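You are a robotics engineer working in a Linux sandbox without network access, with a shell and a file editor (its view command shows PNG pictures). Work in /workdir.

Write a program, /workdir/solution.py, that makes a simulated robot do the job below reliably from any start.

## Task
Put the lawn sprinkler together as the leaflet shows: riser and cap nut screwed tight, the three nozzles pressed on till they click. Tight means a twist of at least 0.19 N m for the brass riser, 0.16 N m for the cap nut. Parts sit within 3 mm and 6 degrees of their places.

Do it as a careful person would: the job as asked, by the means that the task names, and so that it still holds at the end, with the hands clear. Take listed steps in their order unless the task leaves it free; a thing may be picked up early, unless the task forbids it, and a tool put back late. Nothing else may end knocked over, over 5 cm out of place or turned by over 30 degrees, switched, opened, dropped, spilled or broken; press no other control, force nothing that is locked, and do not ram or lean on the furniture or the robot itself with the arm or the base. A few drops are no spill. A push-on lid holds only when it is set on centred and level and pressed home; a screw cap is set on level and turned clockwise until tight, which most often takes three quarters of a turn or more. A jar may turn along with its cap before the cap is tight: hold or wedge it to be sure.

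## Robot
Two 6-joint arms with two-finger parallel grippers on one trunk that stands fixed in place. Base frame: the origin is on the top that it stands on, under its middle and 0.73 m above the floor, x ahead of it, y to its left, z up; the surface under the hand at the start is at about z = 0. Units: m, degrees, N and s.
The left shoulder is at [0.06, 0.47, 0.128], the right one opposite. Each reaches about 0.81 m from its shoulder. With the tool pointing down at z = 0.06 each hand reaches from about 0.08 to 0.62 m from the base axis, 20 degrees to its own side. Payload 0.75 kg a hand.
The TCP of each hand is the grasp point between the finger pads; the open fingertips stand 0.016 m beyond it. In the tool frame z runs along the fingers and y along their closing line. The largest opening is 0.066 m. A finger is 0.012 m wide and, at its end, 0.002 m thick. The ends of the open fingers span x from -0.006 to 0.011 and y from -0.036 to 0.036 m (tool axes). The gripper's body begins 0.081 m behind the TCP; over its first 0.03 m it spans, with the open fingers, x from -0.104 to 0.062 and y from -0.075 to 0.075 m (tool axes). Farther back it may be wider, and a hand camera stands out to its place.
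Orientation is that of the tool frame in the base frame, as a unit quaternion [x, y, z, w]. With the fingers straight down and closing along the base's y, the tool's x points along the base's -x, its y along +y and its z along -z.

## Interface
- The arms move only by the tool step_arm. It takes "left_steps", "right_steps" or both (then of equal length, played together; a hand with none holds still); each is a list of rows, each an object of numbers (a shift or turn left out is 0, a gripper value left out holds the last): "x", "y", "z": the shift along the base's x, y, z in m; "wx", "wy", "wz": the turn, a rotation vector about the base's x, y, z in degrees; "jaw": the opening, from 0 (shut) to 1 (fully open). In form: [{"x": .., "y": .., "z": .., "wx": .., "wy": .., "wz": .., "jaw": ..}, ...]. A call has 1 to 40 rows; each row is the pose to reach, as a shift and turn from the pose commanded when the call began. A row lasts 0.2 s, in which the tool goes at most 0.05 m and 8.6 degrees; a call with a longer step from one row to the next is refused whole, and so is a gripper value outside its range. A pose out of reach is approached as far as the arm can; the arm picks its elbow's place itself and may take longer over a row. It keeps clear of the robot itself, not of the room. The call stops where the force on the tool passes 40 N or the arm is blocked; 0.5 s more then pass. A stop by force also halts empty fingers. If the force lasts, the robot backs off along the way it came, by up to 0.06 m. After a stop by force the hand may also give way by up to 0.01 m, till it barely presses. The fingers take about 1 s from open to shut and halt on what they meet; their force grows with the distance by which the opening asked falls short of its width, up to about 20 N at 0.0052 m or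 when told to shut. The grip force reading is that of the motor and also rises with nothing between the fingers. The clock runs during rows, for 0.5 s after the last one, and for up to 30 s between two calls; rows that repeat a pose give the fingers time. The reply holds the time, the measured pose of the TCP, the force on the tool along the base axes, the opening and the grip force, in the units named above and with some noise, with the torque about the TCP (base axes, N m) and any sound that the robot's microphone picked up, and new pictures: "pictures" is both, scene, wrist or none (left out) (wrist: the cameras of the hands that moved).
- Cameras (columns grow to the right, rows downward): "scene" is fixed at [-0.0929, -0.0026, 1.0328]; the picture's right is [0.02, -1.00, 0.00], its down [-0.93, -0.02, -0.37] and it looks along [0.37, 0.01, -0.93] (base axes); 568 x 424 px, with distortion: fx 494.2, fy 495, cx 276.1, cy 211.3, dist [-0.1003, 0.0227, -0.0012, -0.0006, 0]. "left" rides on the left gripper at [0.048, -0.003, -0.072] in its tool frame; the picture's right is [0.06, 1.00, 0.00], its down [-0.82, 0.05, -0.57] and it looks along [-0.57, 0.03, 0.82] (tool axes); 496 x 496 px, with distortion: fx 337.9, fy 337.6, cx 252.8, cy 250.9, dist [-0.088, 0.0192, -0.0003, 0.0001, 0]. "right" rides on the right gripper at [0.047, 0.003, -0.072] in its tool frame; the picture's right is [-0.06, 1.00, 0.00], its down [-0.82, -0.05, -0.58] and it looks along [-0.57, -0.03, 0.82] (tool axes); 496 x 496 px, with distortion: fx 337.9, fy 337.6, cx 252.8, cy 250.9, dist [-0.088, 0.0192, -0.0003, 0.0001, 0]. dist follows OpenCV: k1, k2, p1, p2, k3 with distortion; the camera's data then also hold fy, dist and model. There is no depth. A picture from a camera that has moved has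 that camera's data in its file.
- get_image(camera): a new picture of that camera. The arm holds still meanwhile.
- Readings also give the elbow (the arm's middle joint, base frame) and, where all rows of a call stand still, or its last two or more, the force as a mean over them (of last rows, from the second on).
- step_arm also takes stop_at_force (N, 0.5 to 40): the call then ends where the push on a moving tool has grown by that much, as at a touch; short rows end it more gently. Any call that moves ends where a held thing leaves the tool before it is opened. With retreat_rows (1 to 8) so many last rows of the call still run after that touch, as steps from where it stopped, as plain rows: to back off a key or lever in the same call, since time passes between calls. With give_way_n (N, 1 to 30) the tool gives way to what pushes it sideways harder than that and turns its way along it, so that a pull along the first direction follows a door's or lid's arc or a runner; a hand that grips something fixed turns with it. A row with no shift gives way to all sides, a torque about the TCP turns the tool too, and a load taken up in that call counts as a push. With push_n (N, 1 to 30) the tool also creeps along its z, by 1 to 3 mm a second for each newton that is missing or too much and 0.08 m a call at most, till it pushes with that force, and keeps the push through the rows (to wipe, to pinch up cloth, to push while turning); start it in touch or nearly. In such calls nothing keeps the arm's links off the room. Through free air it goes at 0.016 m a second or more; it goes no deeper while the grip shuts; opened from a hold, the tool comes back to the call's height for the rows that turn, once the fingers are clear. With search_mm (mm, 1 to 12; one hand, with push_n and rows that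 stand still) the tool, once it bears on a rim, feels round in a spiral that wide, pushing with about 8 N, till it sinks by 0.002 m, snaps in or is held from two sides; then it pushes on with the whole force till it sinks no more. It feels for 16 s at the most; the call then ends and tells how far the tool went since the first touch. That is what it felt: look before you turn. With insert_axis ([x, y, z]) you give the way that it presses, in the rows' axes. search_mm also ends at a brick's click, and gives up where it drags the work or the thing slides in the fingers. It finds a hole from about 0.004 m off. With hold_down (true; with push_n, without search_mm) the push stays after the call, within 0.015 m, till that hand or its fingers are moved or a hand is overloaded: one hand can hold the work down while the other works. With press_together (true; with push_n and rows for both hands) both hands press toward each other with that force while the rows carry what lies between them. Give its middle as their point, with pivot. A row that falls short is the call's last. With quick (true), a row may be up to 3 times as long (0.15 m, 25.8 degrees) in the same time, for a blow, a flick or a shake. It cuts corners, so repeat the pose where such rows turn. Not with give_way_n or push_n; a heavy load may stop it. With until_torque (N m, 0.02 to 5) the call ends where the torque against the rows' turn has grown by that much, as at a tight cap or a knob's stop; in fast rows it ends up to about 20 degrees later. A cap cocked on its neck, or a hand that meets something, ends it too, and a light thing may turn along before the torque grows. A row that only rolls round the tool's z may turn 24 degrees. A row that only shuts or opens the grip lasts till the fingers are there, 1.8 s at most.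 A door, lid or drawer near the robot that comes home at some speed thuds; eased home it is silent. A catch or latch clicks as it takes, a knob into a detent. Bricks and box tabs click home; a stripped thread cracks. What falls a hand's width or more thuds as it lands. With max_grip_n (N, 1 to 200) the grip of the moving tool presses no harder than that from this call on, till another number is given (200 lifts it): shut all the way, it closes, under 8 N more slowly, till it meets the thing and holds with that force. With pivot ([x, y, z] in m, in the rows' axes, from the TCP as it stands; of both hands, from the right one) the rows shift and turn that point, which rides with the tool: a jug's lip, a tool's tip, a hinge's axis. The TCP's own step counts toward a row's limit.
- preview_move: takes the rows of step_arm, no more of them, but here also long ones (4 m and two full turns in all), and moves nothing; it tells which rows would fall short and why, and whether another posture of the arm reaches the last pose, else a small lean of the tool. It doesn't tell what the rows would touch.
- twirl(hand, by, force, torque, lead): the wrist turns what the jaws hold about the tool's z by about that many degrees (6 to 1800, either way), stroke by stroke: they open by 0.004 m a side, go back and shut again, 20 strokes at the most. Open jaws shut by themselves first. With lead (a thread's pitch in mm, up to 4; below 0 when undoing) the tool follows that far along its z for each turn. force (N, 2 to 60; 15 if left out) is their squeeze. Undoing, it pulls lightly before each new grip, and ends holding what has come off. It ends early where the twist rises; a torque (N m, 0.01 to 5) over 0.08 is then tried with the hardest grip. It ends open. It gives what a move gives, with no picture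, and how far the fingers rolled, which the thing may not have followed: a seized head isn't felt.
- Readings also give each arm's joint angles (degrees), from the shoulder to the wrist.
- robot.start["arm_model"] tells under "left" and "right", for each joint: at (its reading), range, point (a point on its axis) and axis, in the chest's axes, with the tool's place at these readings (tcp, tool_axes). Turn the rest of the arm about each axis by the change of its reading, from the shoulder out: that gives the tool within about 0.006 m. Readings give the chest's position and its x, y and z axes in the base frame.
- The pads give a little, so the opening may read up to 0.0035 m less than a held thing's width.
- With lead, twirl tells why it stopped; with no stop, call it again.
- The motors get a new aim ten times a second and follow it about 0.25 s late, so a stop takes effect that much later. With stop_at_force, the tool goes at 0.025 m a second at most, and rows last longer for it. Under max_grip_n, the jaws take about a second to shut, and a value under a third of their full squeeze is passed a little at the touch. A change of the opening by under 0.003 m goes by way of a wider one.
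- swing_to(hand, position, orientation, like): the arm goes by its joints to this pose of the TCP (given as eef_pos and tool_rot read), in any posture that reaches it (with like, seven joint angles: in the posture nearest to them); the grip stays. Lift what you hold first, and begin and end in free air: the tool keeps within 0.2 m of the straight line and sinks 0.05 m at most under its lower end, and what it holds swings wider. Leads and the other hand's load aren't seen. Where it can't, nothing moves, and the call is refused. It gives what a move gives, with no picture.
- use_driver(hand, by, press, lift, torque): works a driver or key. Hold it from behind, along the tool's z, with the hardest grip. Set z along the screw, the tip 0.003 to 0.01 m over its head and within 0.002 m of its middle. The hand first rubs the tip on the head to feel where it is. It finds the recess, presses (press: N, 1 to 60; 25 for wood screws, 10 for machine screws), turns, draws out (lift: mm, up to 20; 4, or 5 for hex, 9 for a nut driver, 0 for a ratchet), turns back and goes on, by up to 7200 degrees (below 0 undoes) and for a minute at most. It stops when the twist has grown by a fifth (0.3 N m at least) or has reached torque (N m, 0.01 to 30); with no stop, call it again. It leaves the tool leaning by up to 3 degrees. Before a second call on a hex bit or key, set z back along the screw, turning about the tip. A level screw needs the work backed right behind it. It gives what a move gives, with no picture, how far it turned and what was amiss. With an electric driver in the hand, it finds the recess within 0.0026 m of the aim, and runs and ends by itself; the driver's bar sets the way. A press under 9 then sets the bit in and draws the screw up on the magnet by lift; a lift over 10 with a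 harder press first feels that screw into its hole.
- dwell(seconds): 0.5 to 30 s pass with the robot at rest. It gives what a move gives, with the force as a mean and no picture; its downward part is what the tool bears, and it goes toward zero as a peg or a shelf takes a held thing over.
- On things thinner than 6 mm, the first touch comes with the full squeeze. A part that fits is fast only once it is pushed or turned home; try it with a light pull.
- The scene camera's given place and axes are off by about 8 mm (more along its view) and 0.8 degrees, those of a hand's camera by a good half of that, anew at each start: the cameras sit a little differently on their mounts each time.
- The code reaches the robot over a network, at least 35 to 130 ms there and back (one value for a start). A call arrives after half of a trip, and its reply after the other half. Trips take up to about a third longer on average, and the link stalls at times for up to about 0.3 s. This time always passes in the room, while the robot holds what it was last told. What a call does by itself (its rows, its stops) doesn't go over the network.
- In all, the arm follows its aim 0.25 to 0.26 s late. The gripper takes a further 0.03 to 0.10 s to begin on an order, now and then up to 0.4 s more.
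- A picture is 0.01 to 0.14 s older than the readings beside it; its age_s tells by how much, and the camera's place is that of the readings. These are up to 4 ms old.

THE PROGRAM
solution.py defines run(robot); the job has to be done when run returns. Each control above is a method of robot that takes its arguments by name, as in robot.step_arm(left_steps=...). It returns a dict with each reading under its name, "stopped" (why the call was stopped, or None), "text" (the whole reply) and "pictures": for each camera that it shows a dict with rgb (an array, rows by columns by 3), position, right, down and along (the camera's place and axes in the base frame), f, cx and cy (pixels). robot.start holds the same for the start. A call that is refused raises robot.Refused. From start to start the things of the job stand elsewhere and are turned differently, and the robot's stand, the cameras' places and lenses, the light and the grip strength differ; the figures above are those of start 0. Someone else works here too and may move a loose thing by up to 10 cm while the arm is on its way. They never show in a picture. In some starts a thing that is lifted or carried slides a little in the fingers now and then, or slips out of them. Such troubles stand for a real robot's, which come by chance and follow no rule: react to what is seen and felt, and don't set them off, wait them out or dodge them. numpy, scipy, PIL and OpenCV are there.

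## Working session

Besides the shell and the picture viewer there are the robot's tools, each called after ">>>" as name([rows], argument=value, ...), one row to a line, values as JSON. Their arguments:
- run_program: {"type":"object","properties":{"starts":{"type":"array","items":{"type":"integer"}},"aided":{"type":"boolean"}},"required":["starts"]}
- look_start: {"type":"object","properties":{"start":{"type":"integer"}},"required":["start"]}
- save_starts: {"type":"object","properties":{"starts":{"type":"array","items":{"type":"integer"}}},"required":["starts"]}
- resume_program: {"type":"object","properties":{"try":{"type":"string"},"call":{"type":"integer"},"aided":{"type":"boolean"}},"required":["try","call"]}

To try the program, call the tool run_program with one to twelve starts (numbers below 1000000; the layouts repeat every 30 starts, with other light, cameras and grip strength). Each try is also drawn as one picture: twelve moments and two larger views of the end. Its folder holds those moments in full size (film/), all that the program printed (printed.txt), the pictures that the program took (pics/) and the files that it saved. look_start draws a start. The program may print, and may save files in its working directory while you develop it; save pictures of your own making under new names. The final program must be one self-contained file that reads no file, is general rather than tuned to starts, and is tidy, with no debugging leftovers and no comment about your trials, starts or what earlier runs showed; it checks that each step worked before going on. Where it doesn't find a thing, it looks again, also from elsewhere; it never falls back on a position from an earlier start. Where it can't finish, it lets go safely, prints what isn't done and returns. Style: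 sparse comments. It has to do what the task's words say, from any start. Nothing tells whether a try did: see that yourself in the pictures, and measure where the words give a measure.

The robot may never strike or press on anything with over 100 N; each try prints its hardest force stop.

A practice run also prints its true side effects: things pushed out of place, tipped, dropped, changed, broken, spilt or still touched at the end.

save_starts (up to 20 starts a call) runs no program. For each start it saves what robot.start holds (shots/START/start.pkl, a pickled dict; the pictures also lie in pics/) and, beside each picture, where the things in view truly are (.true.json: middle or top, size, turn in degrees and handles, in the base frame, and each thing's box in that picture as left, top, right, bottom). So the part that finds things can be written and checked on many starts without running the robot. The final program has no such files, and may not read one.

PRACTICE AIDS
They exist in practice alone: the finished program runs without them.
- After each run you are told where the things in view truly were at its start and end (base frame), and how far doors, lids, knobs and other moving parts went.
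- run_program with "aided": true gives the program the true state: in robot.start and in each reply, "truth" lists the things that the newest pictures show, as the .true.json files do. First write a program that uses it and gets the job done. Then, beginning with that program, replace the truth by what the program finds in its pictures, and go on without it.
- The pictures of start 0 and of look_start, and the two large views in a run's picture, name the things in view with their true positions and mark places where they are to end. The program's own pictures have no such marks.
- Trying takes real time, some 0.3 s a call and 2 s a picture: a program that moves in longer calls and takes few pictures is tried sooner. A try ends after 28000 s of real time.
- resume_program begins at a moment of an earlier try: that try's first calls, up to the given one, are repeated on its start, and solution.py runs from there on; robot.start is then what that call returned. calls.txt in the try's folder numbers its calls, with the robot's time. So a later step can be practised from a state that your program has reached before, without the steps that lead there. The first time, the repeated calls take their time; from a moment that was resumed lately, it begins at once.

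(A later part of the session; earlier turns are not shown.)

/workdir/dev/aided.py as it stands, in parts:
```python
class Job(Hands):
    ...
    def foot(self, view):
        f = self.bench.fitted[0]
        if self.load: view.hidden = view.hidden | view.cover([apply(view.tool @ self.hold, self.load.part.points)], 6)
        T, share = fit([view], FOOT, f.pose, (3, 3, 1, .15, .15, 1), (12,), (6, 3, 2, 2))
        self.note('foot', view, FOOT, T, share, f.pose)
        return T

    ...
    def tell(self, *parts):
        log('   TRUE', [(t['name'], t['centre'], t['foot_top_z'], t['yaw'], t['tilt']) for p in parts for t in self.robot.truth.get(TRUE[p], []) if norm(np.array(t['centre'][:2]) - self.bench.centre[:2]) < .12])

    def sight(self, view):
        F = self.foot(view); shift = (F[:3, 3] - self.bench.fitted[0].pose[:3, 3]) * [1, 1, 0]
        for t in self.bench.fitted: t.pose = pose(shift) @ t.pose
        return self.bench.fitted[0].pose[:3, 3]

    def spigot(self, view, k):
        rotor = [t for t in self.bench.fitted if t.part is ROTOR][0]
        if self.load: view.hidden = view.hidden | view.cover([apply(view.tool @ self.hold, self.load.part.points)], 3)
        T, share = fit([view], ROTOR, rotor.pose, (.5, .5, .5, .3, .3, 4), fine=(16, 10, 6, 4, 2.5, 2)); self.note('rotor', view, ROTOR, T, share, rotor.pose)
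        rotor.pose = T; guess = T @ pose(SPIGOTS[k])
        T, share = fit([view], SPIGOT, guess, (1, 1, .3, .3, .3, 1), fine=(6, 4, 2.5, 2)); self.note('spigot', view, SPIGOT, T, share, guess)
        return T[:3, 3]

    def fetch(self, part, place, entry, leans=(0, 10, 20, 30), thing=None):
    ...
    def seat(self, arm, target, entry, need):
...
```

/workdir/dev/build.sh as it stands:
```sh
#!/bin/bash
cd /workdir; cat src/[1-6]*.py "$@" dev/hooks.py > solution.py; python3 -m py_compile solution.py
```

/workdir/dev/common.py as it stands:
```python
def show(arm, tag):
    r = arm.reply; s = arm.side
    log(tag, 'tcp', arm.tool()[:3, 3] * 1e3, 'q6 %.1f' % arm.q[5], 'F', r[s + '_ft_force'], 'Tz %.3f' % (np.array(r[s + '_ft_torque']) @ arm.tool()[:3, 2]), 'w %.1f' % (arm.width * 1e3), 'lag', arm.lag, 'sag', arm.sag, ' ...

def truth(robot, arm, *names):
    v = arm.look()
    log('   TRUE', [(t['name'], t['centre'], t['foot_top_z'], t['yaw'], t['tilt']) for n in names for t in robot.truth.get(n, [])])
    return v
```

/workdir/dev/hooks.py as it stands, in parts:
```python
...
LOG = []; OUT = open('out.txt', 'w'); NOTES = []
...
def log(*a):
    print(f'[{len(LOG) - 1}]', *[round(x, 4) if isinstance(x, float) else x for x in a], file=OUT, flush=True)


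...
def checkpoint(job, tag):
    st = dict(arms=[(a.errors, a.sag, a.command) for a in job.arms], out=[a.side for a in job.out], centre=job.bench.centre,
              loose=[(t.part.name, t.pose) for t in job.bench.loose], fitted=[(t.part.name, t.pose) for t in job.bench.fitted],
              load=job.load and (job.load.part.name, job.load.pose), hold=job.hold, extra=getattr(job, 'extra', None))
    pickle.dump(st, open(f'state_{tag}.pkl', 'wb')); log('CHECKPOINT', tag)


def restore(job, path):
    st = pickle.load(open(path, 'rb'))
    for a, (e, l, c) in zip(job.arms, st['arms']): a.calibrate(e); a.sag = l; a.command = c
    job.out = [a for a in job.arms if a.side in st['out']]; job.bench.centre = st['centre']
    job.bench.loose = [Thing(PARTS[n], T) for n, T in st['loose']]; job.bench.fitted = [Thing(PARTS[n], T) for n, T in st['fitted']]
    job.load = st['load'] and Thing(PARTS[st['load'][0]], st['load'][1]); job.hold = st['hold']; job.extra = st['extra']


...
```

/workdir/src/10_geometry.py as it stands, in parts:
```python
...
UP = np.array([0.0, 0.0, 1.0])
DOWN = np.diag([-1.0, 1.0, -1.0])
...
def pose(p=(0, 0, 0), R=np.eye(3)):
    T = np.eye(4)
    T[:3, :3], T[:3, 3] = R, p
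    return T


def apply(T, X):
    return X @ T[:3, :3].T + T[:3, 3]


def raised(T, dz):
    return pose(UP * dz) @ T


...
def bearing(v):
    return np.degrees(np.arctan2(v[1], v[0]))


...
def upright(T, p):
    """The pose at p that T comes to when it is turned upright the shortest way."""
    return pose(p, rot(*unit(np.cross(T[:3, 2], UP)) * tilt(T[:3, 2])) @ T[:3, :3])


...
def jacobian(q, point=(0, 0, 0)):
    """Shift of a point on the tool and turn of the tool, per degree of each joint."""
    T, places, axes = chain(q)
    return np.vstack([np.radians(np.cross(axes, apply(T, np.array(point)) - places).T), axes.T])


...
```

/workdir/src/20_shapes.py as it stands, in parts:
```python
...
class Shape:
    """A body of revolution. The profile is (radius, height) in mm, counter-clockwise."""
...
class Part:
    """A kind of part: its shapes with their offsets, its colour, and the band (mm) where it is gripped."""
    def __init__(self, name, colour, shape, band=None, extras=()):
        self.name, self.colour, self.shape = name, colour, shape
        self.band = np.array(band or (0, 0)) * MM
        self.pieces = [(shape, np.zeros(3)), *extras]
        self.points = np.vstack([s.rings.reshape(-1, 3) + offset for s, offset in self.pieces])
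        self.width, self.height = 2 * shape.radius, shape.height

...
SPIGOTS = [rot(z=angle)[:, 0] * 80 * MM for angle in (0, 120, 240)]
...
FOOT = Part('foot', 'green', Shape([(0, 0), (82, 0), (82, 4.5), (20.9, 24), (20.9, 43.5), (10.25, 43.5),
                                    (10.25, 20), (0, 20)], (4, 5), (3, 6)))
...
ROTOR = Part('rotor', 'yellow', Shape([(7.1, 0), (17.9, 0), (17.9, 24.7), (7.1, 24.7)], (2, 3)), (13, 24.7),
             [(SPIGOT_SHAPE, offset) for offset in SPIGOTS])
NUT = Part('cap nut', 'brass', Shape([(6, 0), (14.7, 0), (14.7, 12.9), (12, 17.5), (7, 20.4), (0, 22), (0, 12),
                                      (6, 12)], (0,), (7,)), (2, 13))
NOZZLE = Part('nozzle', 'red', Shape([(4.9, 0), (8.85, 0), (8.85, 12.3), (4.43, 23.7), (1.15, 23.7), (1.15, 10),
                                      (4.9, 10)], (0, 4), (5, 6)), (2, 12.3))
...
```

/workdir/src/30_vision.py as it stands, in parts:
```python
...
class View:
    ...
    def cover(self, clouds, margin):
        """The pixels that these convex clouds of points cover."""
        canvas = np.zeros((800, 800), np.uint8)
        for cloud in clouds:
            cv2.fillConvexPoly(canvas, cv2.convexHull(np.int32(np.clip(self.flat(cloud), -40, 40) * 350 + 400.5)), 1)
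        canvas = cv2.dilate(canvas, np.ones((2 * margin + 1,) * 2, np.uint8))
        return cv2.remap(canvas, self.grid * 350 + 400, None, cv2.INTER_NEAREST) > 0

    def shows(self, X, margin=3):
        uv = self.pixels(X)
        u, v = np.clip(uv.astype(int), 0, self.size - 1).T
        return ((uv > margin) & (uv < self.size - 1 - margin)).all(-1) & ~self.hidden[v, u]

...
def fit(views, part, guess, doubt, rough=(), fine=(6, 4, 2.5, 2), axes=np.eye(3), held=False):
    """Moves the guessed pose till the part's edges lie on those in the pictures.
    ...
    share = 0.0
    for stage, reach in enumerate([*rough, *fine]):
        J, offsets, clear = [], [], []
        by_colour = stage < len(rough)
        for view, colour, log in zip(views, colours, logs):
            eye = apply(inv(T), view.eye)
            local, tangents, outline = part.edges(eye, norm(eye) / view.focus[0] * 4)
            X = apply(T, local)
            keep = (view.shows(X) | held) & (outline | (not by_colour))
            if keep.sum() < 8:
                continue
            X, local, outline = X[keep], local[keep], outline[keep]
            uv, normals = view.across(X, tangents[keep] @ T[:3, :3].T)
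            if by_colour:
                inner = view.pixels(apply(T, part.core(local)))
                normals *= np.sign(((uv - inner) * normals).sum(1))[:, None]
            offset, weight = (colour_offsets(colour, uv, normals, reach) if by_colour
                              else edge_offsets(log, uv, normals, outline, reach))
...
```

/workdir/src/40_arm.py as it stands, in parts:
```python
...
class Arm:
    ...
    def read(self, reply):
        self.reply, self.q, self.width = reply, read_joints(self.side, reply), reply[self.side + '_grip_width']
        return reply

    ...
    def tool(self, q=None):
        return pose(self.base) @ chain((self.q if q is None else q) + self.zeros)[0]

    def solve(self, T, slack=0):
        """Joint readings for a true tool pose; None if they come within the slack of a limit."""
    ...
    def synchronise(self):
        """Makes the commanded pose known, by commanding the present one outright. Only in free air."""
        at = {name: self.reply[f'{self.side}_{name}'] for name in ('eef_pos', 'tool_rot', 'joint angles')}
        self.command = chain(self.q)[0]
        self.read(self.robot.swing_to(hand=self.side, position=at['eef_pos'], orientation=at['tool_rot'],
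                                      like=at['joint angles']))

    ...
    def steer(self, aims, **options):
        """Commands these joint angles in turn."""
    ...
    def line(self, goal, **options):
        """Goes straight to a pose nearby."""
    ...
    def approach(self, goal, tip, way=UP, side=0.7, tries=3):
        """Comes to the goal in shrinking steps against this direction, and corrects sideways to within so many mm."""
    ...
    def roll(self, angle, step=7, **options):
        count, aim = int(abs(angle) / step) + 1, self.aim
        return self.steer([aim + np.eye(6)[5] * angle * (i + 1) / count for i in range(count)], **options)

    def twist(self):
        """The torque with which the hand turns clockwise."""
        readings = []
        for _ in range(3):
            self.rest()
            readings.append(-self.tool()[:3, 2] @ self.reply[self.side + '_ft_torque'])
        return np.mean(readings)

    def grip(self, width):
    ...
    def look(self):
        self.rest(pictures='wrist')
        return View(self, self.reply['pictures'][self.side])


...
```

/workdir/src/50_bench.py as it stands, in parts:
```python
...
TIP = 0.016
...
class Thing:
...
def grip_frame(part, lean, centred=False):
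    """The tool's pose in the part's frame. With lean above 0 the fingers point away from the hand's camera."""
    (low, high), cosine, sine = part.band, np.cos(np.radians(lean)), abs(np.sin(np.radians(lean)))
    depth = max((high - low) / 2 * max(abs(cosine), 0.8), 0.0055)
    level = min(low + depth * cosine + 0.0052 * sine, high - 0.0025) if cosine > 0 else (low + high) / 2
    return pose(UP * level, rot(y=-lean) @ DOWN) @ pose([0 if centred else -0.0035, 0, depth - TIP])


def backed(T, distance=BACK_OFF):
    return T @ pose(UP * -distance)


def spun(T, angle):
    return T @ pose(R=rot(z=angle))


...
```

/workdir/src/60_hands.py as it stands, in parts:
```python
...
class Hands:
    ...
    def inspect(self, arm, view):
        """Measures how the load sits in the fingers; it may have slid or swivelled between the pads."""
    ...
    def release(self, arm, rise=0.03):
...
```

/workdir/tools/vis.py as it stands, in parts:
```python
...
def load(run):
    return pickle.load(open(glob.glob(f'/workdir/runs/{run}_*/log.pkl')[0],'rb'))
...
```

View /workdir/view/a.png

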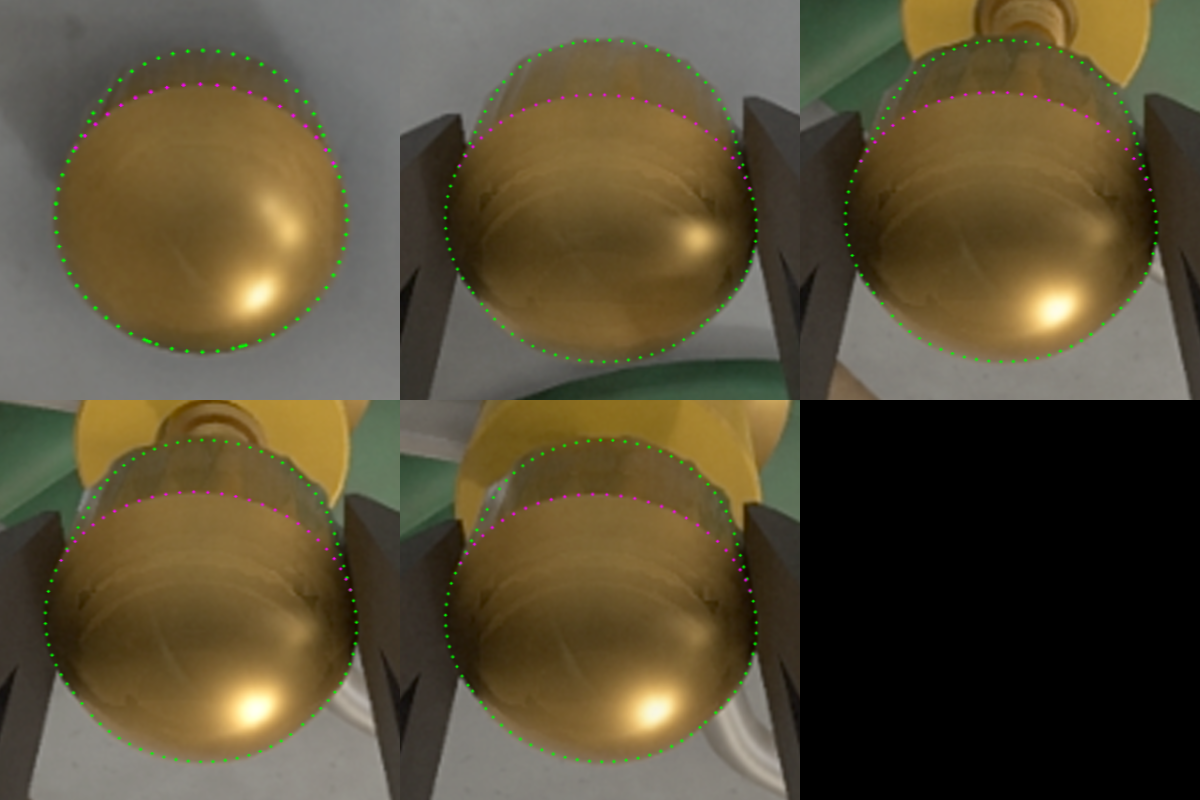

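```bash
cd /workdir; grep -h "text:" runs/015_start7/out.txt runs/016_start7/out.txt | cut -c1-330 | sort -k3 | awk '!s[substr($0,index($0,$2),60)]++' | head; grep -v "step left" runs/016_start7/out.txt | cut -c1-210 | head -50
```

```text
[0] start tcp [365.4  -71.45  70.79] q6 134.7 F [2.9, 2.1, 0.9] Tz -0.115 w 49.2 lag [ 0.1  -0.1   0.28  0.21 -0.39  0.5 ] sag [ 0.25 -1.11 -0.59 -0.02  0.1   0.21] t 223.1 
[2] back tcp [363.5  -68.73  69.93] q6 -134.4 F [4.9, 6.2, -0.4] Tz 0.023 w 61.2 lag [-0.16 -0.05  0.02 -0.05  0.26 -0.62] sag [ 0.25 -1.11 -0.59 -0.02  0.1   0.21] t 227.3 
[4] grip tcp [364.23 -71.07  69.88] q6 -134.5 F [5.7, 5.7, 1.2] Tz 0.074 w 49.2 lag [ 0.05 -0.03 -0.02 -0.01 -0.1  -0.48] sag [ 0.25 -1.11 -0.59 -0.02  0.1   0.21] t 229.9 
[4] CHECKPOINT grip0
[5] turn tcp [364.26 -70.91  69.9 ] q6 -125.6 F [2.2, 1.1, 0.1] Tz -0.079 w 49.2 lag [ 0.02 -0.03 -0.    0.05 -0.07  0.58] sag [ 0.25 -1.11 -0.59 -0.02  0.1   0.21] t 230.9 
[6] turn tcp [364.28 -70.79  69.88] q6 -115.5 F [1.6, 0.6, 0.5] Tz -0.106 w 49.2 lag [ 0.02 -0.02 -0.03  0.04 -0.01  0.47] sag [ 0.25 -1.11 -0.59 -0.02  0.1   0.21] t 231.8 
[7] turn tcp [364.3  -70.66  69.91] q6 -105.3 F [1.4, 1.6, 0.9] Tz -0.135 w 49.2 lag [-0.   -0.02 -0.03  0.08  0.02  0.3 ] sag [ 0.25 -1.11 -0.59 -0.02  0.1   0.21] t 232.8 
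[8] turn tcp [364.35 -70.53  69.99] q6 -95.5 F [0.2, -0.4, -0.4] Tz -0.101 w 49.5 lag [-0.01 -0.03  0.01  0.08  0.01  0.49] sag [ 0.25 -1.11 -0.59 -0.02  0.1   0.21] t 233.8 
[9] turn tcp [364.37 -70.35  69.9 ] q6 -85.4 F [1.0, 0.5, 0.6] Tz -0.058 w 49.5 lag [-0.05 -0.02 -0.03  0.17  0.1   0.37] sag [ 0.25 -1.11 -0.59 -0.02  0.1   0.21] t 234.8 
[10]    TRUE [('brass riser', [0.364, -0.071, 0.083], [0.044, 0.123], -57.0, 0), ('sprinkler foot', [0.383, -0.071, 0.034], [0.012, 0.056], -90.0, 0)]
[11] turn tcp [364.44 -70.28  69.91] q6 -75.4 F [3.9, 4.0, 0.6] Tz -0.073 w 49.5 lag [-0.07 -0.03 -0.01  0.21  0.11  0.39] sag [ 0.25 -1.11 -0.59 -0.02  0.1   0.21] t 236.6 
[12] turn tcp [364.58 -70.3   69.9 ] q6 -65.3 F [1.3, -0.2, 0.6] Tz -0.079 w 49.2 lag [-0.04 -0.04  0.01  0.17  0.11  0.31] sag [ 0.25 -1.11 -0.59 -0.02  0.1   0.21] t 237.6 
[13] turn tcp [364.75 -70.16  69.92] q6 -55.0 F [4.8, 5.7, 0.7] Tz -0.112 w 49.2 lag [-0.08 -0.03 -0.02  0.29  0.2  -0.  ] sag [ 0.25 -1.11 -0.59 -0.02  0.1   0.21] t 238.6 
[14] turn tcp [364.81 -70.21  69.98] q6 -45.1 F [1.0, 0.7, -0.4] Tz -0.037 w 49.2 lag [-0.08 -0.03  0.    0.32  0.17  0.11] sag [ 0.25 -1.11 -0.59 -0.02  0.1   0.21] t 239.6 
[15] turn tcp [365.03 -70.25  69.84] q6 -35.2 F [0.6, 0.8, -0.1] Tz -0.082 w 49.2 lag [-0.05 -0.04 -0.01  0.3   0.23  0.19] sag [ 0.25 -1.11 -0.59 -0.02  0.1   0.21] t 240.5 
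[16]    TRUE [('brass riser', [0.364, -0.071, 0.083], [0.044, 0.123], -107.0, 0), ('sprinkler foot', [0.383, -0.071, 0.034], [0.012, 0.056], -90.0, 0)]
[17] turn tcp [365.13 -70.31  69.97] q6 -25.9 F [-2.8, -6.0, -1.5] Tz -0.182 w 49.2 lag [-0.08 -0.05  0.03  0.42  0.17  0.88] sag [ 0.25 -1.11 -0.59 -0.02  0.1   0.21] t 242.4 
[18] turn tcp [365.28 -70.19  69.95] q6 -16.9 F [1.2, 0.4, -0.3] Tz -0.404 w 49.2 lag [-0.09 -0.09  0.09  0.46  0.14  1.93] sag [ 0.25 -1.11 -0.59 -0.02  0.1   0.21] t 243.5 
[19] turn tcp [365.48 -70.35  70.1 ] q6 -7.4 F [7.0, 6.0, -0.1] Tz -0.435 w 48.9 lag [-0.1  -0.06  0.08  0.56  0.16  2.38] sag [ 0.25 -1.11 -0.59 -0.02  0.1   0.21] t 244.4 
[20] turn tcp [364.58 -71.49  70.24] q6 1.8 F [0.2, -3.1, 0.6] Tz -0.607 w 50.1 lag [-0.11 -0.05  0.09  0.57 -0.28  3.18] sag [ 0.25 -1.11 -0.59 -0.02  0.1   0.21] t 245.4 
[21] turn tcp [361.56 -71.2   70.05] q6 12.5 F [1.7, 0.9, 1.6] Tz -0.493 w 49.8 lag [-0.38 -0.07  0.1   0.51 -0.75  2.51] sag [ 0.25 -1.11 -0.59 -0.02  0.1   0.21] t 246.4 
[22]    TRUE [('brass riser', [0.364, -0.068, 0.083], [0.044, 0.123], -136.0, 0), ('sprinkler foot', [0.383, -0.069, 0.034], [0.012, 0.056], -92.0, 0)]
[23] turn tcp [359.06 -69.59  69.89] q6 22.1 F [-1.6, -3.7, 0.9] Tz -0.555 w 48.9 lag [-0.68 -0.03 -0.    0.4  -0.68  2.88] sag [ 0.25 -1.11 -0.59 -0.02  0.1   0.21] t 248.2 
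[24] turn tcp [355.25 -68.02  69.95] q6 33.9 F [-3.9, -5.1, -0.5] Tz -0.297 w 46.8 lag [-0.98 -0.02  0.   -0.01 -0.97  1.09] sag [ 0.25 -1.11 -0.59 -0.02  0.1   0.21] t 249.3 
[25] turn tcp [352.28 -65.92  70.09] q6 43.7 F [-3.7, -2.1, 1.6] Tz -0.336 w 44.4 lag [-1.33 -0.01  0.01 -0.19 -1.01  1.3 ] sag [ 0.25 -1.11 -0.59 -0.02  0.1   0.21] t 250.9 
[26] turn tcp [348.68 -62.5   69.77] q6 54.7 F [-6.3, -4.1, -0.8] Tz -0.185 w 40.5 lag [-1.78 -0.06  0.03 -0.49 -0.82  0.35] sag [ 0.25 -1.11 -0.59 -0.02  0.1   0.21] t 252.4 
[27] turn tcp [339.38 -55.46  70.73] q6 66.0 F [-5.5, 2.7, 1.8] Tz 0.041 w 0.0 lag [-2.99 -0.06  0.22 -0.82 -0.95 -0.98] sag [ 0.25 -1.11 -0.59 -0.02  0.1   0.21] t 254.1 
[28]    TRUE [('brass riser', [0.369, -0.062, 0.083], [0.044, 0.123], -141.0, 0), ('sprinkler foot', [0.388, -0.064, 0.034], [0.012, 0.056], -97.0, 0)]
[29]    TRUE [('brass riser', [0.369, -0.062, 0.083], [0.044, 0.123], -141.0, 0), ('sprinkler foot', [0.388, -0.064, 0.034], [0.012, 0.056], -97.0, 0)]
```

```bash
cd /workdir; python3 - <<'E'
import re
p='src/20_shapes.py'; s=open(p).read()
a=s.index("NUT = Part("); b=s.index("NOZZLE = Part(")
s=s[:a]+"""NUT = Part('cap nut', 'brass', Shape([(6, 0), (14, 0), (14.9, 1.5), (14.9, 14), (12.3, 18.6), (7, 21), (0, 22.3),
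                                      (0, 12), (6, 12)], (0, 3), (8,)), (2, 13))
"""+s[b:]
s=s.replace("""        self.points = np.vstack([s.rings.reshape(-1, 3) + offset for s, offset in self.pieces])
""","""        self.clouds = [s.rings.reshape(-1, 3) + offset for s, offset in self.pieces]
        self.points = np.vstack(self.clouds)
""")
open(p,'w').write(s)
p='src/30_vision.py'; s=open(p).read()
s=s.replace("""            keep = (view.shows(X) | held) & (outline | (not by_colour))
""","""            between = held and abs(apply(inv(view.tool), X)[:, 1]) < view.width / 2 + 0.003
            keep = (view.shows(X) | between) & (outline | (not by_colour))
""")
open(p,'w').write(s)
p='dev/aided.py'; s=open(p).read()
s=s.replace("view.cover([apply(view.tool @ self.hold, self.load.part.points)], 6)","view.cover([apply(view.tool @ self.hold, c) for c in self.load.part.clouds], 6)")
open(p,'w').write(s)
E
cat > dev/exp10.py <<'E'
def pull(arm):
    aim, z = arm.aim, arm.tool()[2, 3]
    arm.line(raised(arm.tool(), .006), touching=True); show(arm, 'pull')
    rise = arm.tool()[2, 3] - z
    return rise

def relax(arm):
    arm.steer([arm.q + arm.sag])

def run(robot):
    job = Job(robot); job.robot = robot; restore(job, '/workdir/runs/017_start7/state_nut_over.pkl'); arm = job.arms[1]
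    z = .1075
    log('free pull', pull(arm))
    job.seat(arm, lambda v: job.sight(v) + UP * z, .1106 - z, .0035)
    log('rise', pull(arm)); relax(arm); show(arm, 'relaxed')
    truth(robot, arm, 'cap nut', 'sprinkler foot')
    checkpoint(job, 'nut_on')
    for stroke in range(8):
        aim = arm.aim
        st = arm.roll(135 - aim[5], 4, until_torque=.1); show(arm, 'rolled')
        truth(robot, arm, 'cap nut', 'sprinkler foot')
        if st:
            aim[5] = arm.q[5] + arm.sag[5] + .3; arm.steer([aim])
            for k in range(8):
                t = arm.twist(); show(arm, 'twist %.3f' % t)
                if t > .27: break
                arm.roll(1.5)
            truth(robot, arm, 'cap nut', 'sprinkler foot')
            if t > .27: break
        log('twist', arm.twist())
        arm.grip(.042); arm.roll(-135 - arm.aim[5], 22); show(arm, 'back'); arm.grip(0); show(arm, 'grip')
    relax(arm)
    nut = job.release(arm, .04); job.bench.fitted.append(nut); truth(robot, arm, 'cap nut', 'sprinkler foot', 'three-arm rotor')
    checkpoint(job, 'nut_tight')

LIMIT = 500
E
dev/build.sh dev/common.py dev/aided.py dev/exp10.py; sed -n 313,317p runs/017_start7/calls.txt | cut -c1-150
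```

```text
313 363.4 s step_arm
314 364.1 s step_arm
315 366.8 s step_arm
316 367.6 s step_arm
317 368.5 s step_arm
```

>>> resume_program(try="017_start7", call=315, aided=true)

```text
start 7: the program ran to its end; ended at 369 s after 2 calls; force stops 0; side effects: none; picture: runs/018_start7/film.png
truly, at the start (base frame, m): grit screen middle [0.209, -0.272, 0.014], turned 144.0 degrees; bearing bush middle [0.246, -0.08, 0.018], turned -175.0 degrees; three-arm rotor middle [0.342, 0.236, 0.024], turned 4.0 degrees; brass riser middle [0.35, -0.336, 0.052], turned -170.0 degrees; cap nut middle [0.283, -0.185, 0.023], turned 23.0 degrees; arm nozzle middle [0.42, -0.292, 0.024], turned -79.0 degrees; arm nozzle middle [0.24, -0.121, 0.024], turned -57.0 degrees; arm nozzle middle [0.353, -0.443, 0.012], turned -39.0 degrees; sprinkler foot middle [0.384, -0.07, 0.034], turned -90.0 degrees; grey work board middle [0.365, -0.07, 0.006], turned -90.0 degrees; leaflet middle [0.629, -0.053, 0.133], turned -90.0 degrees; washing basket middle [0.325, -0.63, 0.043], turned -90.0 degrees; blue t-shirt middle [0.333, -0.653, 0.048], its own corners (two of the hem, then the upper outer ends) [[0.427, -0.644, 0.008], [0.323, -0.672, 0.006], [0.414, -0.524, 0.016], [0.402, -0.712, 0.005]], the middle of its top edge [0.223, -0.62, 0.009], 12% lying open; grease tin middle [0.67, -0.49, 0.031], turned -90.0 degrees
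truly, at the end (base frame, m): bearing bush middle [0.364, -0.07, 0.08], turned -178.0 degrees; three-arm rotor middle [0.375, -0.061, 0.098], turned -13.0 degrees; brass riser middle [0.364, -0.071, 0.083], turned -125.0 degrees; cap nut middle [0.284, -0.189, 0.023], turned 19.0 degrees; arm nozzle middle [0.24, -0.121, 0.024], turned -57.0 degrees; arm nozzle middle [0.353, -0.443, 0.012], turned -39.0 degrees; sprinkler foot middle [0.383, -0.071, 0.034], turned -90.0 degrees; grey work board middle [0.365, -0.07, 0.006], turned -90.0 degrees; leaflet middle [0.629, -0.053, 0.133], turned -90.0 degrees; blue tray middle [0.295, 0.74, 0.018], turned -90.0 degrees
Traceback (most recent call last):
  File "solution.py", line 1073, in run
    _inner_run(Rec(robot))
    ~~~~~~~~~~^^^^^^^^^^^^
  File "solution.py", line 959, in run
    job.seat(arm, lambda v: job.sight(v) + UP * z, .1106 - z, .0035)
    ~~~~~~~~^^^^^^^^^^^^^^^^^^^^^^^^^^^^^^^^^^^^^^^^^^^^^^^^^^^^^^^^
  File "solution.py", line 934, in seat
    view = arm.look(); T = self.inspect(arm, view); point = target(view)
                           ~~~~~~~~~~~~^^^^^^^^^^^
  File "solution.py", line 806, in inspect
    raise Failure(f'the {part.name} is not in the fingers')
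<run_path>.Failure: the cap nut is not in the fingers

calls 3 real 2 cpu 0
```

```bash
cd /workdir; cat runs/018_start7/out.txt | head -5 | cut -c1-250; ls runs/018_start7 runs/018_start7/film; tail -8 runs/018_start7/calls.txt; sed -n 300,316p runs/017_start7/calls.txt; python3 - <<'E'
import pickle
L=pickle.load(open('/workdir/runs/018_start7/log.pkl','rb')); print(L[0][2]['text'][:900] if 'text' in L[0][2] else L[0][2].keys())
E
```

```text
[1] pull tcp [362.62 -74.09 163.62] q6 -6.4 F [-6.7, -9.3, -3.0] Tz 0.010 w 0.0 lag [-0.05  0.84 -1.48 -0.03  0.87 -0.16] sag [-0.12 -1.15 -0.85  0.49  0.13 -0.39] t 367.8 
[1] free pull 0.0002
[2] Traceback (most recent call last):
  File "solution.py", line 1073, in run
    _inner_run(Rec(robot))
runs/018_start7:
calls.txt
film
film.png
log.pkl
out.txt
pics
printed.txt
solution.py

runs/018_start7/film:
00_242s.png
01_256s.png
02_256s.png
03_270s.png
04_286s.png
05_302s.png
06_302s.png
07_318s.png
08_335s.png
09_353s.png
10_353s.png
11_369s.png
310 360.2 s step_arm
311 361.4 s step_arm
312 362.2 s step_arm
313 363.4 s step_arm
314 364.3 s step_arm
315 367.0 s step_arm
316 367.8 s step_arm
317 368.6 s step_arm
300 344.8 s step_arm
301 345.9 s step_arm
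302 347.6 s step_arm
303 348.3 s step_arm
304 353.3 s step_arm
305 356.1 s step_arm
306 356.9 s step_arm
307 357.9 s step_arm
308 358.7 s step_arm
309 359.4 s step_arm
310 360.2 s step_arm
311 361.4 s step_arm
312 362.2 s step_arm
313 363.4 s step_arm
314 364.1 s step_arm
315 366.8 s step_arm
316 367.6 s step_arm
time_s: 367.0
left_eef_pos: [0.2333, 0.4752, 0.2714]
left_tool_rot: [0.025, 0.999, 0.026, 0.025]
left_ft_force: [-1.6, 0.1, -1.8]
left_ft_torque: [-0.05, -0.1, 0.02]
left_grip_width: 0.0654
left_grip_force: 0.1
left_joint angles: [1.7, -36.3, 0.0, 113.7, -3.0, 99.8, -1.8]
left_elbow: [-0.0693, 0.474, 0.4049]
right_eef_pos: [0.3629, -0.076, 0.1644]
right_tool_rot: [-0.488, 0.872, -0.001, -0.022]
right_ft_force: [-9.5, -12.3, -4.3]
right_ft_torque: [0.15, -0.2, 0.01]
right_grip_width: 0.0
right_grip_force: 14.1
right_joint angles: [52.1, 31.0, 0.0, 57.3, 0.9, 94.2, -6.3]
right_elbow: [0.1859, -0.3081, 0.355]
right joints allow a turn about the tool's z of: [180.0, -160.0]
chest position: [-0.0001, -0.0001, 0.1279]
chest axes: [[1.0, 0.0, 0.0], [0.0, 1.0, 0.0], [0.0, 0.0, 1.0]]
```

View /workdir/runs/018_start7/film.png

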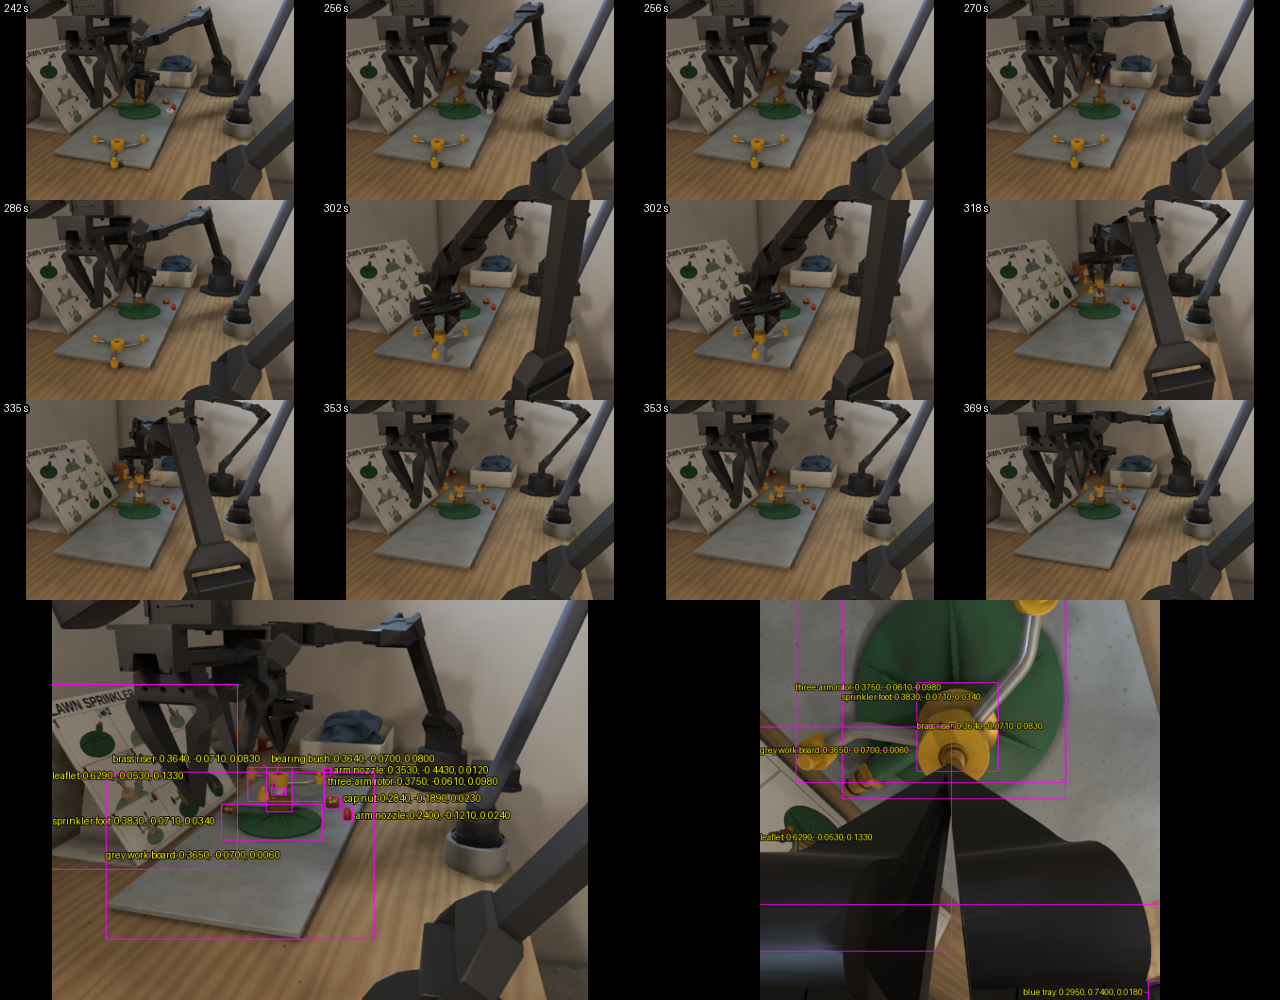

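```bash
cd /workdir; python3 - <<'E'
p='dev/exp10.py'; s=open(p).read()
s=s.replace("""    log('free pull', pull(arm))
""","""    job.load = None; arm.synchronise(); job.arms[0].synchronise()
    job.bench.loose.append(Thing(NUT, pose([.284, -.189, .012])))
    arm = job.fetch(NUT, raised(job.bench.fitted[0].pose, z), .1106 - z, (0,))
    arm.line(raised(arm.tool(), -.008)); log('free pull', pull(arm))
""")
open(p,'w').write(s)
E
dev/build.sh dev/common.py dev/aided.py dev/exp10.py
```

```text
(no output)
```

>>> resume_program(try="017_start7", call=315, aided=true)

```text
start 7: the program ran to its end; ended at 605 s after 123 calls; force stops 0; side effects: none; picture: runs/019_start7/film.png
truly, at the start (base frame, m): grit screen middle [0.209, -0.272, 0.014], turned 144.0 degrees; bearing bush middle [0.246, -0.08, 0.018], turned -175.0 degrees; three-arm rotor middle [0.342, 0.236, 0.024], turned 4.0 degrees; brass riser middle [0.35, -0.336, 0.052], turned -170.0 degrees; cap nut middle [0.283, -0.185, 0.023], turned 23.0 degrees; arm nozzle middle [0.42, -0.292, 0.024], turned -79.0 degrees; arm nozzle middle [0.24, -0.121, 0.024], turned -57.0 degrees; arm nozzle middle [0.353, -0.443, 0.012], turned -39.0 degrees; sprinkler foot middle [0.384, -0.07, 0.034], turned -90.0 degrees; grey work board middle [0.365, -0.07, 0.006], turned -90.0 degrees; leaflet middle [0.629, -0.053, 0.133], turned -90.0 degrees; washing basket middle [0.325, -0.63, 0.043], turned -90.0 degrees; blue t-shirt middle [0.333, -0.653, 0.048], its own corners (two of the hem, then the upper outer ends) [[0.427, -0.644, 0.008], [0.323, -0.672, 0.006], [0.414, -0.524, 0.016], [0.402, -0.712, 0.005]], the middle of its top edge [0.223, -0.62, 0.009], 12% lying open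; grease tin middle [0.67, -0.49, 0.031], turned -90.0 degrees
truly, at the end (base frame, m): bearing bush middle [0.363, -0.072, 0.08], turned -178.0 degrees; three-arm rotor middle [0.374, -0.063, 0.098], turned -13.0 degrees; brass riser middle [0.362, -0.073, 0.083], turned -125.0 degrees; cap nut middle [0.362, -0.073, 0.123], turned 161.0 degrees; arm nozzle middle [0.24, -0.121, 0.024], turned -57.0 degrees; arm nozzle middle [0.353, -0.443, 0.012], turned -39.0 degrees; sprinkler foot middle [0.381, -0.073, 0.034], turned -90.0 degrees; grey work board middle [0.365, -0.07, 0.006], turned -90.0 degrees; leaflet middle [0.629, -0.053, 0.133], turned -90.0 degrees; blue tray middle [0.295, 0.74, 0.018], turned -90.0 degrees
calls 124 real 245 cpu 2
```

```bash
cd /workdir; cut -c1-235 runs/019_start7/out.txt | grep -v "step left"
```

```text
[2] cap nut [(np.float64(2.0082618014365847), 'right', 0, 45, 60)]
[4] loose cap nut share 0.64 pos [ 285.45 -189.02   12.08] tilt 0.2 moved [ 1.45 -0.02  0.08  0.12 -0.15 -0.01]
[8] at grasp [-0.38 -0.02 -0.61 -0.07  0.27  0.14]
[10] gripped 0.0288 20.2
[12] held cap nut share 0.86 pos [ 284.2  -188.32   42.39] tilt 0.1 moved [ 1.02  1.01  1.73  0.29 -0.41  0.  ]
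[15] pull tcp [362.57 -70.7  169.  ] q6 -6.8 F [-9.4, -13.5, -5.3] Tz 0.010 w 28.8 lag [ 0.04  0.5   0.02  0.14 -0.29 -0.08] sag [ 0.05 -0.99 -0.67 -0.02  0.14  0.13] t 383.9 
[15] free pull 0.0049
[16] held cap nut share 0.83 pos [363.01 -69.75 152.29] tilt 0.6 moved [-0.03  0.09  0.07  0.22 -0.1  -0.  ]
[16] foot foot share 0.54 pos [365.   -70.86  12.16] tilt 0.0 moved [ 0.57 -0.25  0.16  0.01  0.01  0.  ]
[19] held cap nut share 0.87 pos [365.24 -72.22 139.42] tilt 0.8 moved [-0.22 -0.38  0.34 -0.57  0.39  0.  ]
[19] foot foot share 0.58 pos [365.07 -70.64  12.19] tilt 0.0 moved [0.07 0.23 0.19 0.02 0.02 0.  ]
[36] sunk tcp [365.33 -71.17 135.93] q6 -6.6 F [3.2, 4.4, 14.1] Tz -0.020 w 28.2 lag [ 0.19  0.65  1.33  0.1  -1.15 -0.19] sag [-0.06 -1.19 -0.42 -0.02 -0.11  0.13] t 400.6 
[37] held cap nut share 0.88 pos [365.19 -71.17 120.61] tilt 0.6 moved [-0.54 -0.88  1.11 -0.64  0.22  0.  ]
[37]    TRUE [('cap nut', [0.364, -0.071, 0.132], [0.121, 0.143], 27.0, 0), ('sprinkler foot', [0.383, -0.071, 0.034], [0.012, 0.056], -90.0, 0)]
[37]    SEAT [ 0.12 -0.54  1.11] tilt 0.5926
[38] pull tcp [364.04 -72.41 137.71] q6 -6.6 F [-8.1, -9.5, -20.3] Tz -0.020 w 28.2 lag [ 0.09 -0.79 -1.27  0.12  0.68 -0.21] sag [-0.06 -1.19 -0.42 -0.02 -0.11  0.13] t 402.4 
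[38] rise 0.0018
[39] relaxed tcp [363.82 -72.65 137.68] q6 -6.6 F [4.7, 4.9, 1.3] Tz -0.011 w 27.9 lag [-0.01 -0.01  0.01  0.02 -0.11 -0.01] sag [-0.06 -1.19 -0.42 -0.02 -0.11  0.13] t 403.1 
[40]    TRUE [('cap nut', [0.363, -0.072, 0.132], [0.121, 0.143], 24.0, 0), ('sprinkler foot', [0.382, -0.072, 0.034], [0.012, 0.056], -90.0, 0)]
[40] CHECKPOINT nut_on
[41] rolled tcp [363.7  -71.45 137.07] q6 134.5 F [-0.1, 0.5, -5.0] Tz -0.079 w 27.9 lag [-0.04 -0.01 -0.1  -0.15  0.27  0.35] sag [-0.06 -1.19 -0.42 -0.02 -0.11  0.13] t 414.1 
[42]    TRUE [('cap nut', [0.363, -0.072, 0.131], [0.12, 0.143], -117.0, 0), ('sprinkler foot', [0.382, -0.072, 0.034], [0.012, 0.056], -90.0, 0)]
[45] twist 0.0269
[47] back tcp [364.03 -72.21 137.59] q6 -134.8 F [-1.6, -2.0, -4.4] Tz 0.040 w 42.0 lag [-0.04  0.05 -0.11  0.06  0.16 -0.31] sag [-0.06 -1.19 -0.42 -0.02 -0.11  0.13] t 421.4 
[49] grip tcp [363.55 -72.09 138.12] q6 -135.1 F [3.2, 5.1, 1.0] Tz 0.030 w 29.4 lag [-0.09  0.05 -0.01  0.06 -0.   -0.07] sag [-0.06 -1.19 -0.42 -0.02 -0.11  0.13] t 423.2 
[51] rolled tcp [363.84 -72.48 137.01] q6 134.5 F [2.8, 3.7, -0.3] Tz -0.080 w 29.4 lag [ 0.03  0.05 -0.22 -0.11  0.19  0.34] sag [-0.06 -1.19 -0.42 -0.02 -0.11  0.13] t 439.6 
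[52]    TRUE [('cap nut', [0.363, -0.072, 0.13], [0.119, 0.141], -26.0, 0), ('sprinkler foot', [0.382, -0.072, 0.034], [0.012, 0.056], -90.0, 0)]
[55] twist 0.0332
[57] back tcp [364.11 -72.71 137.5 ] q6 -134.6 F [-4.6, -6.1, -4.8] Tz 0.020 w 42.3 lag [ 0.02  0.07 -0.16  0.01  0.13 -0.55] sag [-0.06 -1.19 -0.42 -0.02 -0.11  0.13] t 446.8 
[59] grip tcp [364.27 -72.   137.92] q6 -135.0 F [-0.9, -0.3, -0.4] Tz 0.050 w 28.2 lag [-0.05  0.1  -0.12  0.12  0.27 -0.16] sag [-0.06 -1.19 -0.42 -0.02 -0.11  0.13] t 448.6 
[61] rolled tcp [363.73 -72.   136.83] q6 134.5 F [8.1, 11.7, 4.3] Tz -0.058 w 28.2 lag [ 0.02  0.07 -0.28 -0.2   0.35  0.34] sag [-0.06 -1.19 -0.42 -0.02 -0.11  0.13] t 464.2 
[62]    TRUE [('cap nut', [0.363, -0.072, 0.129], [0.118, 0.14], 64.0, 0), ('sprinkler foot', [0.382, -0.072, 0.034], [0.012, 0.056], -90.0, 0)]
[65] twist 0.0423
[67] back tcp [363.95 -72.89 137.28] q6 -134.6 F [-3.9, -5.7, -4.2] Tz -0.010 w 42.0 lag [ 0.01  0.17 -0.37  0.03  0.29 -0.56] sag [-0.06 -1.19 -0.42 -0.02 -0.11  0.13] t 472.3 
[69] grip tcp [363.89 -72.36 138.83] q6 -135.0 F [-7.1, -9.1, -1.1] Tz 0.060 w 29.4 lag [-0.02  0.13 -0.01 -0.    0.   -0.15] sag [-0.06 -1.19 -0.42 -0.02 -0.11  0.13] t 474.0 
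[71] rolled tcp [364.05 -72.53 137.66] q6 134.4 F [6.1, 8.3, 4.3] Tz -0.089 w 29.4 lag [ 0.05  0.08 -0.14 -0.1   0.13  0.44] sag [-0.06 -1.19 -0.42 -0.02 -0.11  0.13] t 489.6 
[72]    TRUE [('cap nut', [0.363, -0.072, 0.128], [0.117, 0.139], 156.0, 0), ('sprinkler foot', [0.381, -0.072, 0.034], [0.012, 0.056], -90.0, 0)]
[75] twist 0.0496
[77] back tcp [364.82 -72.05 139.69] q6 -134.6 F [3.9, 4.3, 1.0] Tz 0.040 w 42.3 lag [ 0.05  0.1   0.21 -0.01 -0.01 -0.54] sag [-0.06 -1.19 -0.42 -0.02 -0.11  0.13] t 497.4 
[79] grip tcp [364.77 -72.2  139.8 ] q6 -135.0 F [1.4, 2.3, 0.5] Tz -0.010 w 28.8 lag [ 0.07  0.13  0.19 -0.04 -0.03 -0.16] sag [-0.06 -1.19 -0.42 -0.02 -0.11  0.13] t 499.1 
[81] rolled tcp [363.97 -71.41 138.66] q6 134.3 F [3.5, 4.0, 0.0] Tz -0.080 w 28.8 lag [-0.04  0.09  0.03 -0.1   0.18  0.53] sag [-0.06 -1.19 -0.42 -0.02 -0.11  0.13] t 515.9 
[82]    TRUE [('cap nut', [0.363, -0.072, 0.127], [0.116, 0.138], -113.0, 0), ('sprinkler foot', [0.382, -0.072, 0.034], [0.012, 0.056], -90.0, 0)]
[85] twist 0.0501
[87] back tcp [364.5  -72.47 138.25] q6 -134.7 F [-1.2, -1.1, -1.6] Tz -0.020 w 41.7 lag [ 0.05  0.11 -0.08 -0.01  0.16 -0.43] sag [-0.06 -1.19 -0.42 -0.02 -0.11  0.13] t 523.2 
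[89] grip tcp [364.22 -72.16 138.37] q6 -134.8 F [-0.1, 0.0, 0.2] Tz 0.020 w 29.4 lag [-0.01  0.12 -0.08  0.02  0.18 -0.3 ] sag [-0.06 -1.19 -0.42 -0.02 -0.11  0.13] t 525.1 
[91] rolled tcp [364.03 -71.97 137.05] q6 134.4 F [1.0, 1.8, 0.1] Tz -0.099 w 29.1 lag [ 0.03  0.03 -0.17 -0.16  0.28  0.44] sag [-0.06 -1.19 -0.42 -0.02 -0.11  0.13] t 541.1 
[92]    TRUE [('cap nut', [0.363, -0.072, 0.126], [0.114, 0.137], -20.0, 0), ('sprinkler foot', [0.382, -0.072, 0.034], [0.012, 0.056], -90.0, 0)]
[95] twist 0.0567
[97] back tcp [364.25 -72.6  137.06] q6 -134.7 F [1.8, 2.5, -1.3] Tz -0.020 w 42.3 lag [ 0.07  0.08 -0.26 -0.09  0.29 -0.42] sag [-0.06 -1.19 -0.42 -0.02 -0.11  0.13] t 548.6 
[99] grip tcp [364.58 -72.14 137.02] q6 -135.0 F [-1.0, -2.5, 0.0] Tz -0.050 w 29.1 lag [-0.01  0.05 -0.21  0.09  0.39 -0.14] sag [-0.06 -1.19 -0.42 -0.02 -0.11  0.13] t 550.6 
[101] rolled tcp [363.68 -71.96 136.24] q6 134.6 F [0.6, 1.7, 0.1] Tz -0.039 w 29.1 lag [-0.    0.   -0.29 -0.15  0.36  0.24] sag [-0.06 -1.19 -0.42 -0.02 -0.11  0.13] t 565.8 
[102]    TRUE [('cap nut', [0.362, -0.072, 0.125], [0.113, 0.136], 70.0, 0), ('sprinkler foot', [0.381, -0.072, 0.034], [0.012, 0.056], -90.0, 0)]
[105] twist 0.0432
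[107] back tcp [364.07 -72.39 137.7 ] q6 -134.6 F [-4.8, -6.8, -4.4] Tz 0.020 w 42.0 lag [-0.01  0.05 -0.08  0.02  0.1  -0.57] sag [-0.06 -1.19 -0.42 -0.02 -0.11  0.13] t 573.0 
[109] grip tcp [364.38 -72.35 137.89] q6 -134.6 F [4.2, 6.3, 1.1] Tz -0.001 w 29.1 lag [-0.02  0.08 -0.09  0.13  0.18 -0.53] sag [-0.06 -1.19 -0.42 -0.02 -0.11  0.13] t 575.0 
[111] rolled tcp [363.7  -71.8  136.87] q6 134.5 F [2.9, 4.0, 0.6] Tz -0.039 w 29.1 lag [ 0.    0.02 -0.19 -0.19  0.29  0.37] sag [-0.06 -1.19 -0.42 -0.02 -0.11  0.13] t 590.6 
[112]    TRUE [('cap nut', [0.362, -0.073, 0.123], [0.112, 0.135], 161.0, 0), ('sprinkler foot', [0.381, -0.073, 0.034], [0.012, 0.056], -90.0, 0)]
[115] twist 0.0556
[117] back tcp [363.76 -72.38 137.18] q6 -134.6 F [-4.6, -5.6, -3.4] Tz 0.040 w 42.0 lag [-0.03  0.06 -0.19 -0.    0.17 -0.52] sag [-0.06 -1.19 -0.42 -0.02 -0.11  0.13] t 598.3 
[119] grip tcp [364.01 -72.29 137.32] q6 -134.9 F [2.6, 3.5, 0.1] Tz -0.030 w 29.1 lag [-0.05  0.06 -0.18  0.11  0.22 -0.27] sag [-0.06 -1.19 -0.42 -0.02 -0.11  0.13] t 600.0 
[123]    TRUE [('cap nut', [0.362, -0.073, 0.123], [0.112, 0.135], 161.0, 0), ('sprinkler foot', [0.381, -0.073, 0.034], [0.012, 0.056], -90.0, 0), ('three-arm rotor', [0.374, -0.063, 0.098], [0.085, 0.111], -13.0, 0)]
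[123] CHECKPOINT nut_tight
```

```bash
cd /workdir; cat > dev/exp11.py <<'E'
def relax(arm):
    arm.steer([arm.q + arm.sag])

def run(robot):
    job = Job(robot); job.robot = robot; restore(job, '/workdir/runs/019_start7/state_nut_tight.pkl'); arm = job.arms[1]
    arm.synchronise()
    v = arm.look(); job.tell(NUT, FOOT); p = job.sight(v)
    nut = job.bench.fitted[-1]; nut.pose = upright(nut.pose, p + UP * .1)
    T, s = fit([v], NUT, nut.pose, (1, 1, 2, .3, .3, 1), fine=(10, 6, 4, 2)); job.note('fitted', v, NUT, T, s, nut.pose)
    goal = upright(nut.pose, p + UP * .1) @ grip_frame(NUT, 0, True); goal = spun(goal, -bearing((inv(arm.tool()) @ goal)[:3, 0]) )
    goal = pose(goal[:3, 3] + UP * .001, upright(arm.tool() @ pose(R=DOWN), p)[:3, :3] @ DOWN)
    arm.approach(goal, UP * TIP); arm.grip(0); show(arm, 'grip')
    for stroke in range(4):
        aim = arm.aim
        st = arm.roll(135 - aim[5], 5, until_torque=.1); show(arm, 'rolled')
        truth(robot, arm, 'cap nut', 'sprinkler foot', 'three-arm rotor')
        if st:
            aim[5] = arm.q[5] + arm.sag[5] + .3; arm.steer([aim])
            for k in range(8):
                t = arm.twist(); show(arm, 'twist %.3f' % t)
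                if t > .29: break
                arm.roll(1.5)
            truth(robot, arm, 'cap nut', 'sprinkler foot', 'three-arm rotor')
            if t > .29: break
        arm.grip(.042); arm.roll(-135 - arm.aim[5], 22); arm.grip(0); show(arm, 'grip')
    relax(arm); arm.grip(.046); arm.line(backed(arm.tool(), .05))
    checkpoint(job, 'nut_tight')
    v = arm.look(); job.sight(v); job.spigot(v, 0)
    rotor = [t for t in job.bench.fitted if t.part is ROTOR][0]
    for k in sorted(range(3), key=lambda k: norm(apply(rotor.pose, SPIGOTS[k]) - arm.base)):
        place = pose(apply(rotor.pose, SPIGOTS[k]) + UP * .0127)
        arm = job.fetch(NOZZLE, place, .0093)
        checkpoint(job, 'nozzle_over%d' % k)
        job.seat(arm, lambda v: job.spigot(v, k) + UP * .0127, .0093, .0075)
        goal, tip = arm.tool(), job.hold[:3, 3]
        for push in range(7):
            n = len(LOG)
            st = arm.steer([arm.aim + np.linalg.solve(jacobian(arm.q, tip), [0, 0, -.003, 0, 0, 0])]); show(arm, 'push')
            if st or 'click' in arm.reply['text']: break
        log({k: v for k, v in arm.reply.items() if not k.startswith(('left', 'right', 'chest', 'text', 'truth'))})
        v = arm.look(); job.tell(NOZZLE, ROTOR, FOOT); job.inspect(arm, v)
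        relax(arm); t = job.release(arm, .04); job.bench.fitted.append(t); v = arm.look(); job.tell(NOZZLE, ROTOR, FOOT)
        checkpoint(job, 'nozzle%d' % k)

LIMIT = 600
E
dev/build.sh dev/common.py dev/aided.py dev/exp11.py; tail -2 runs/019_start7/calls.txt
```

```text
437 603.7 s step_arm
438 604.5 s step_arm
```

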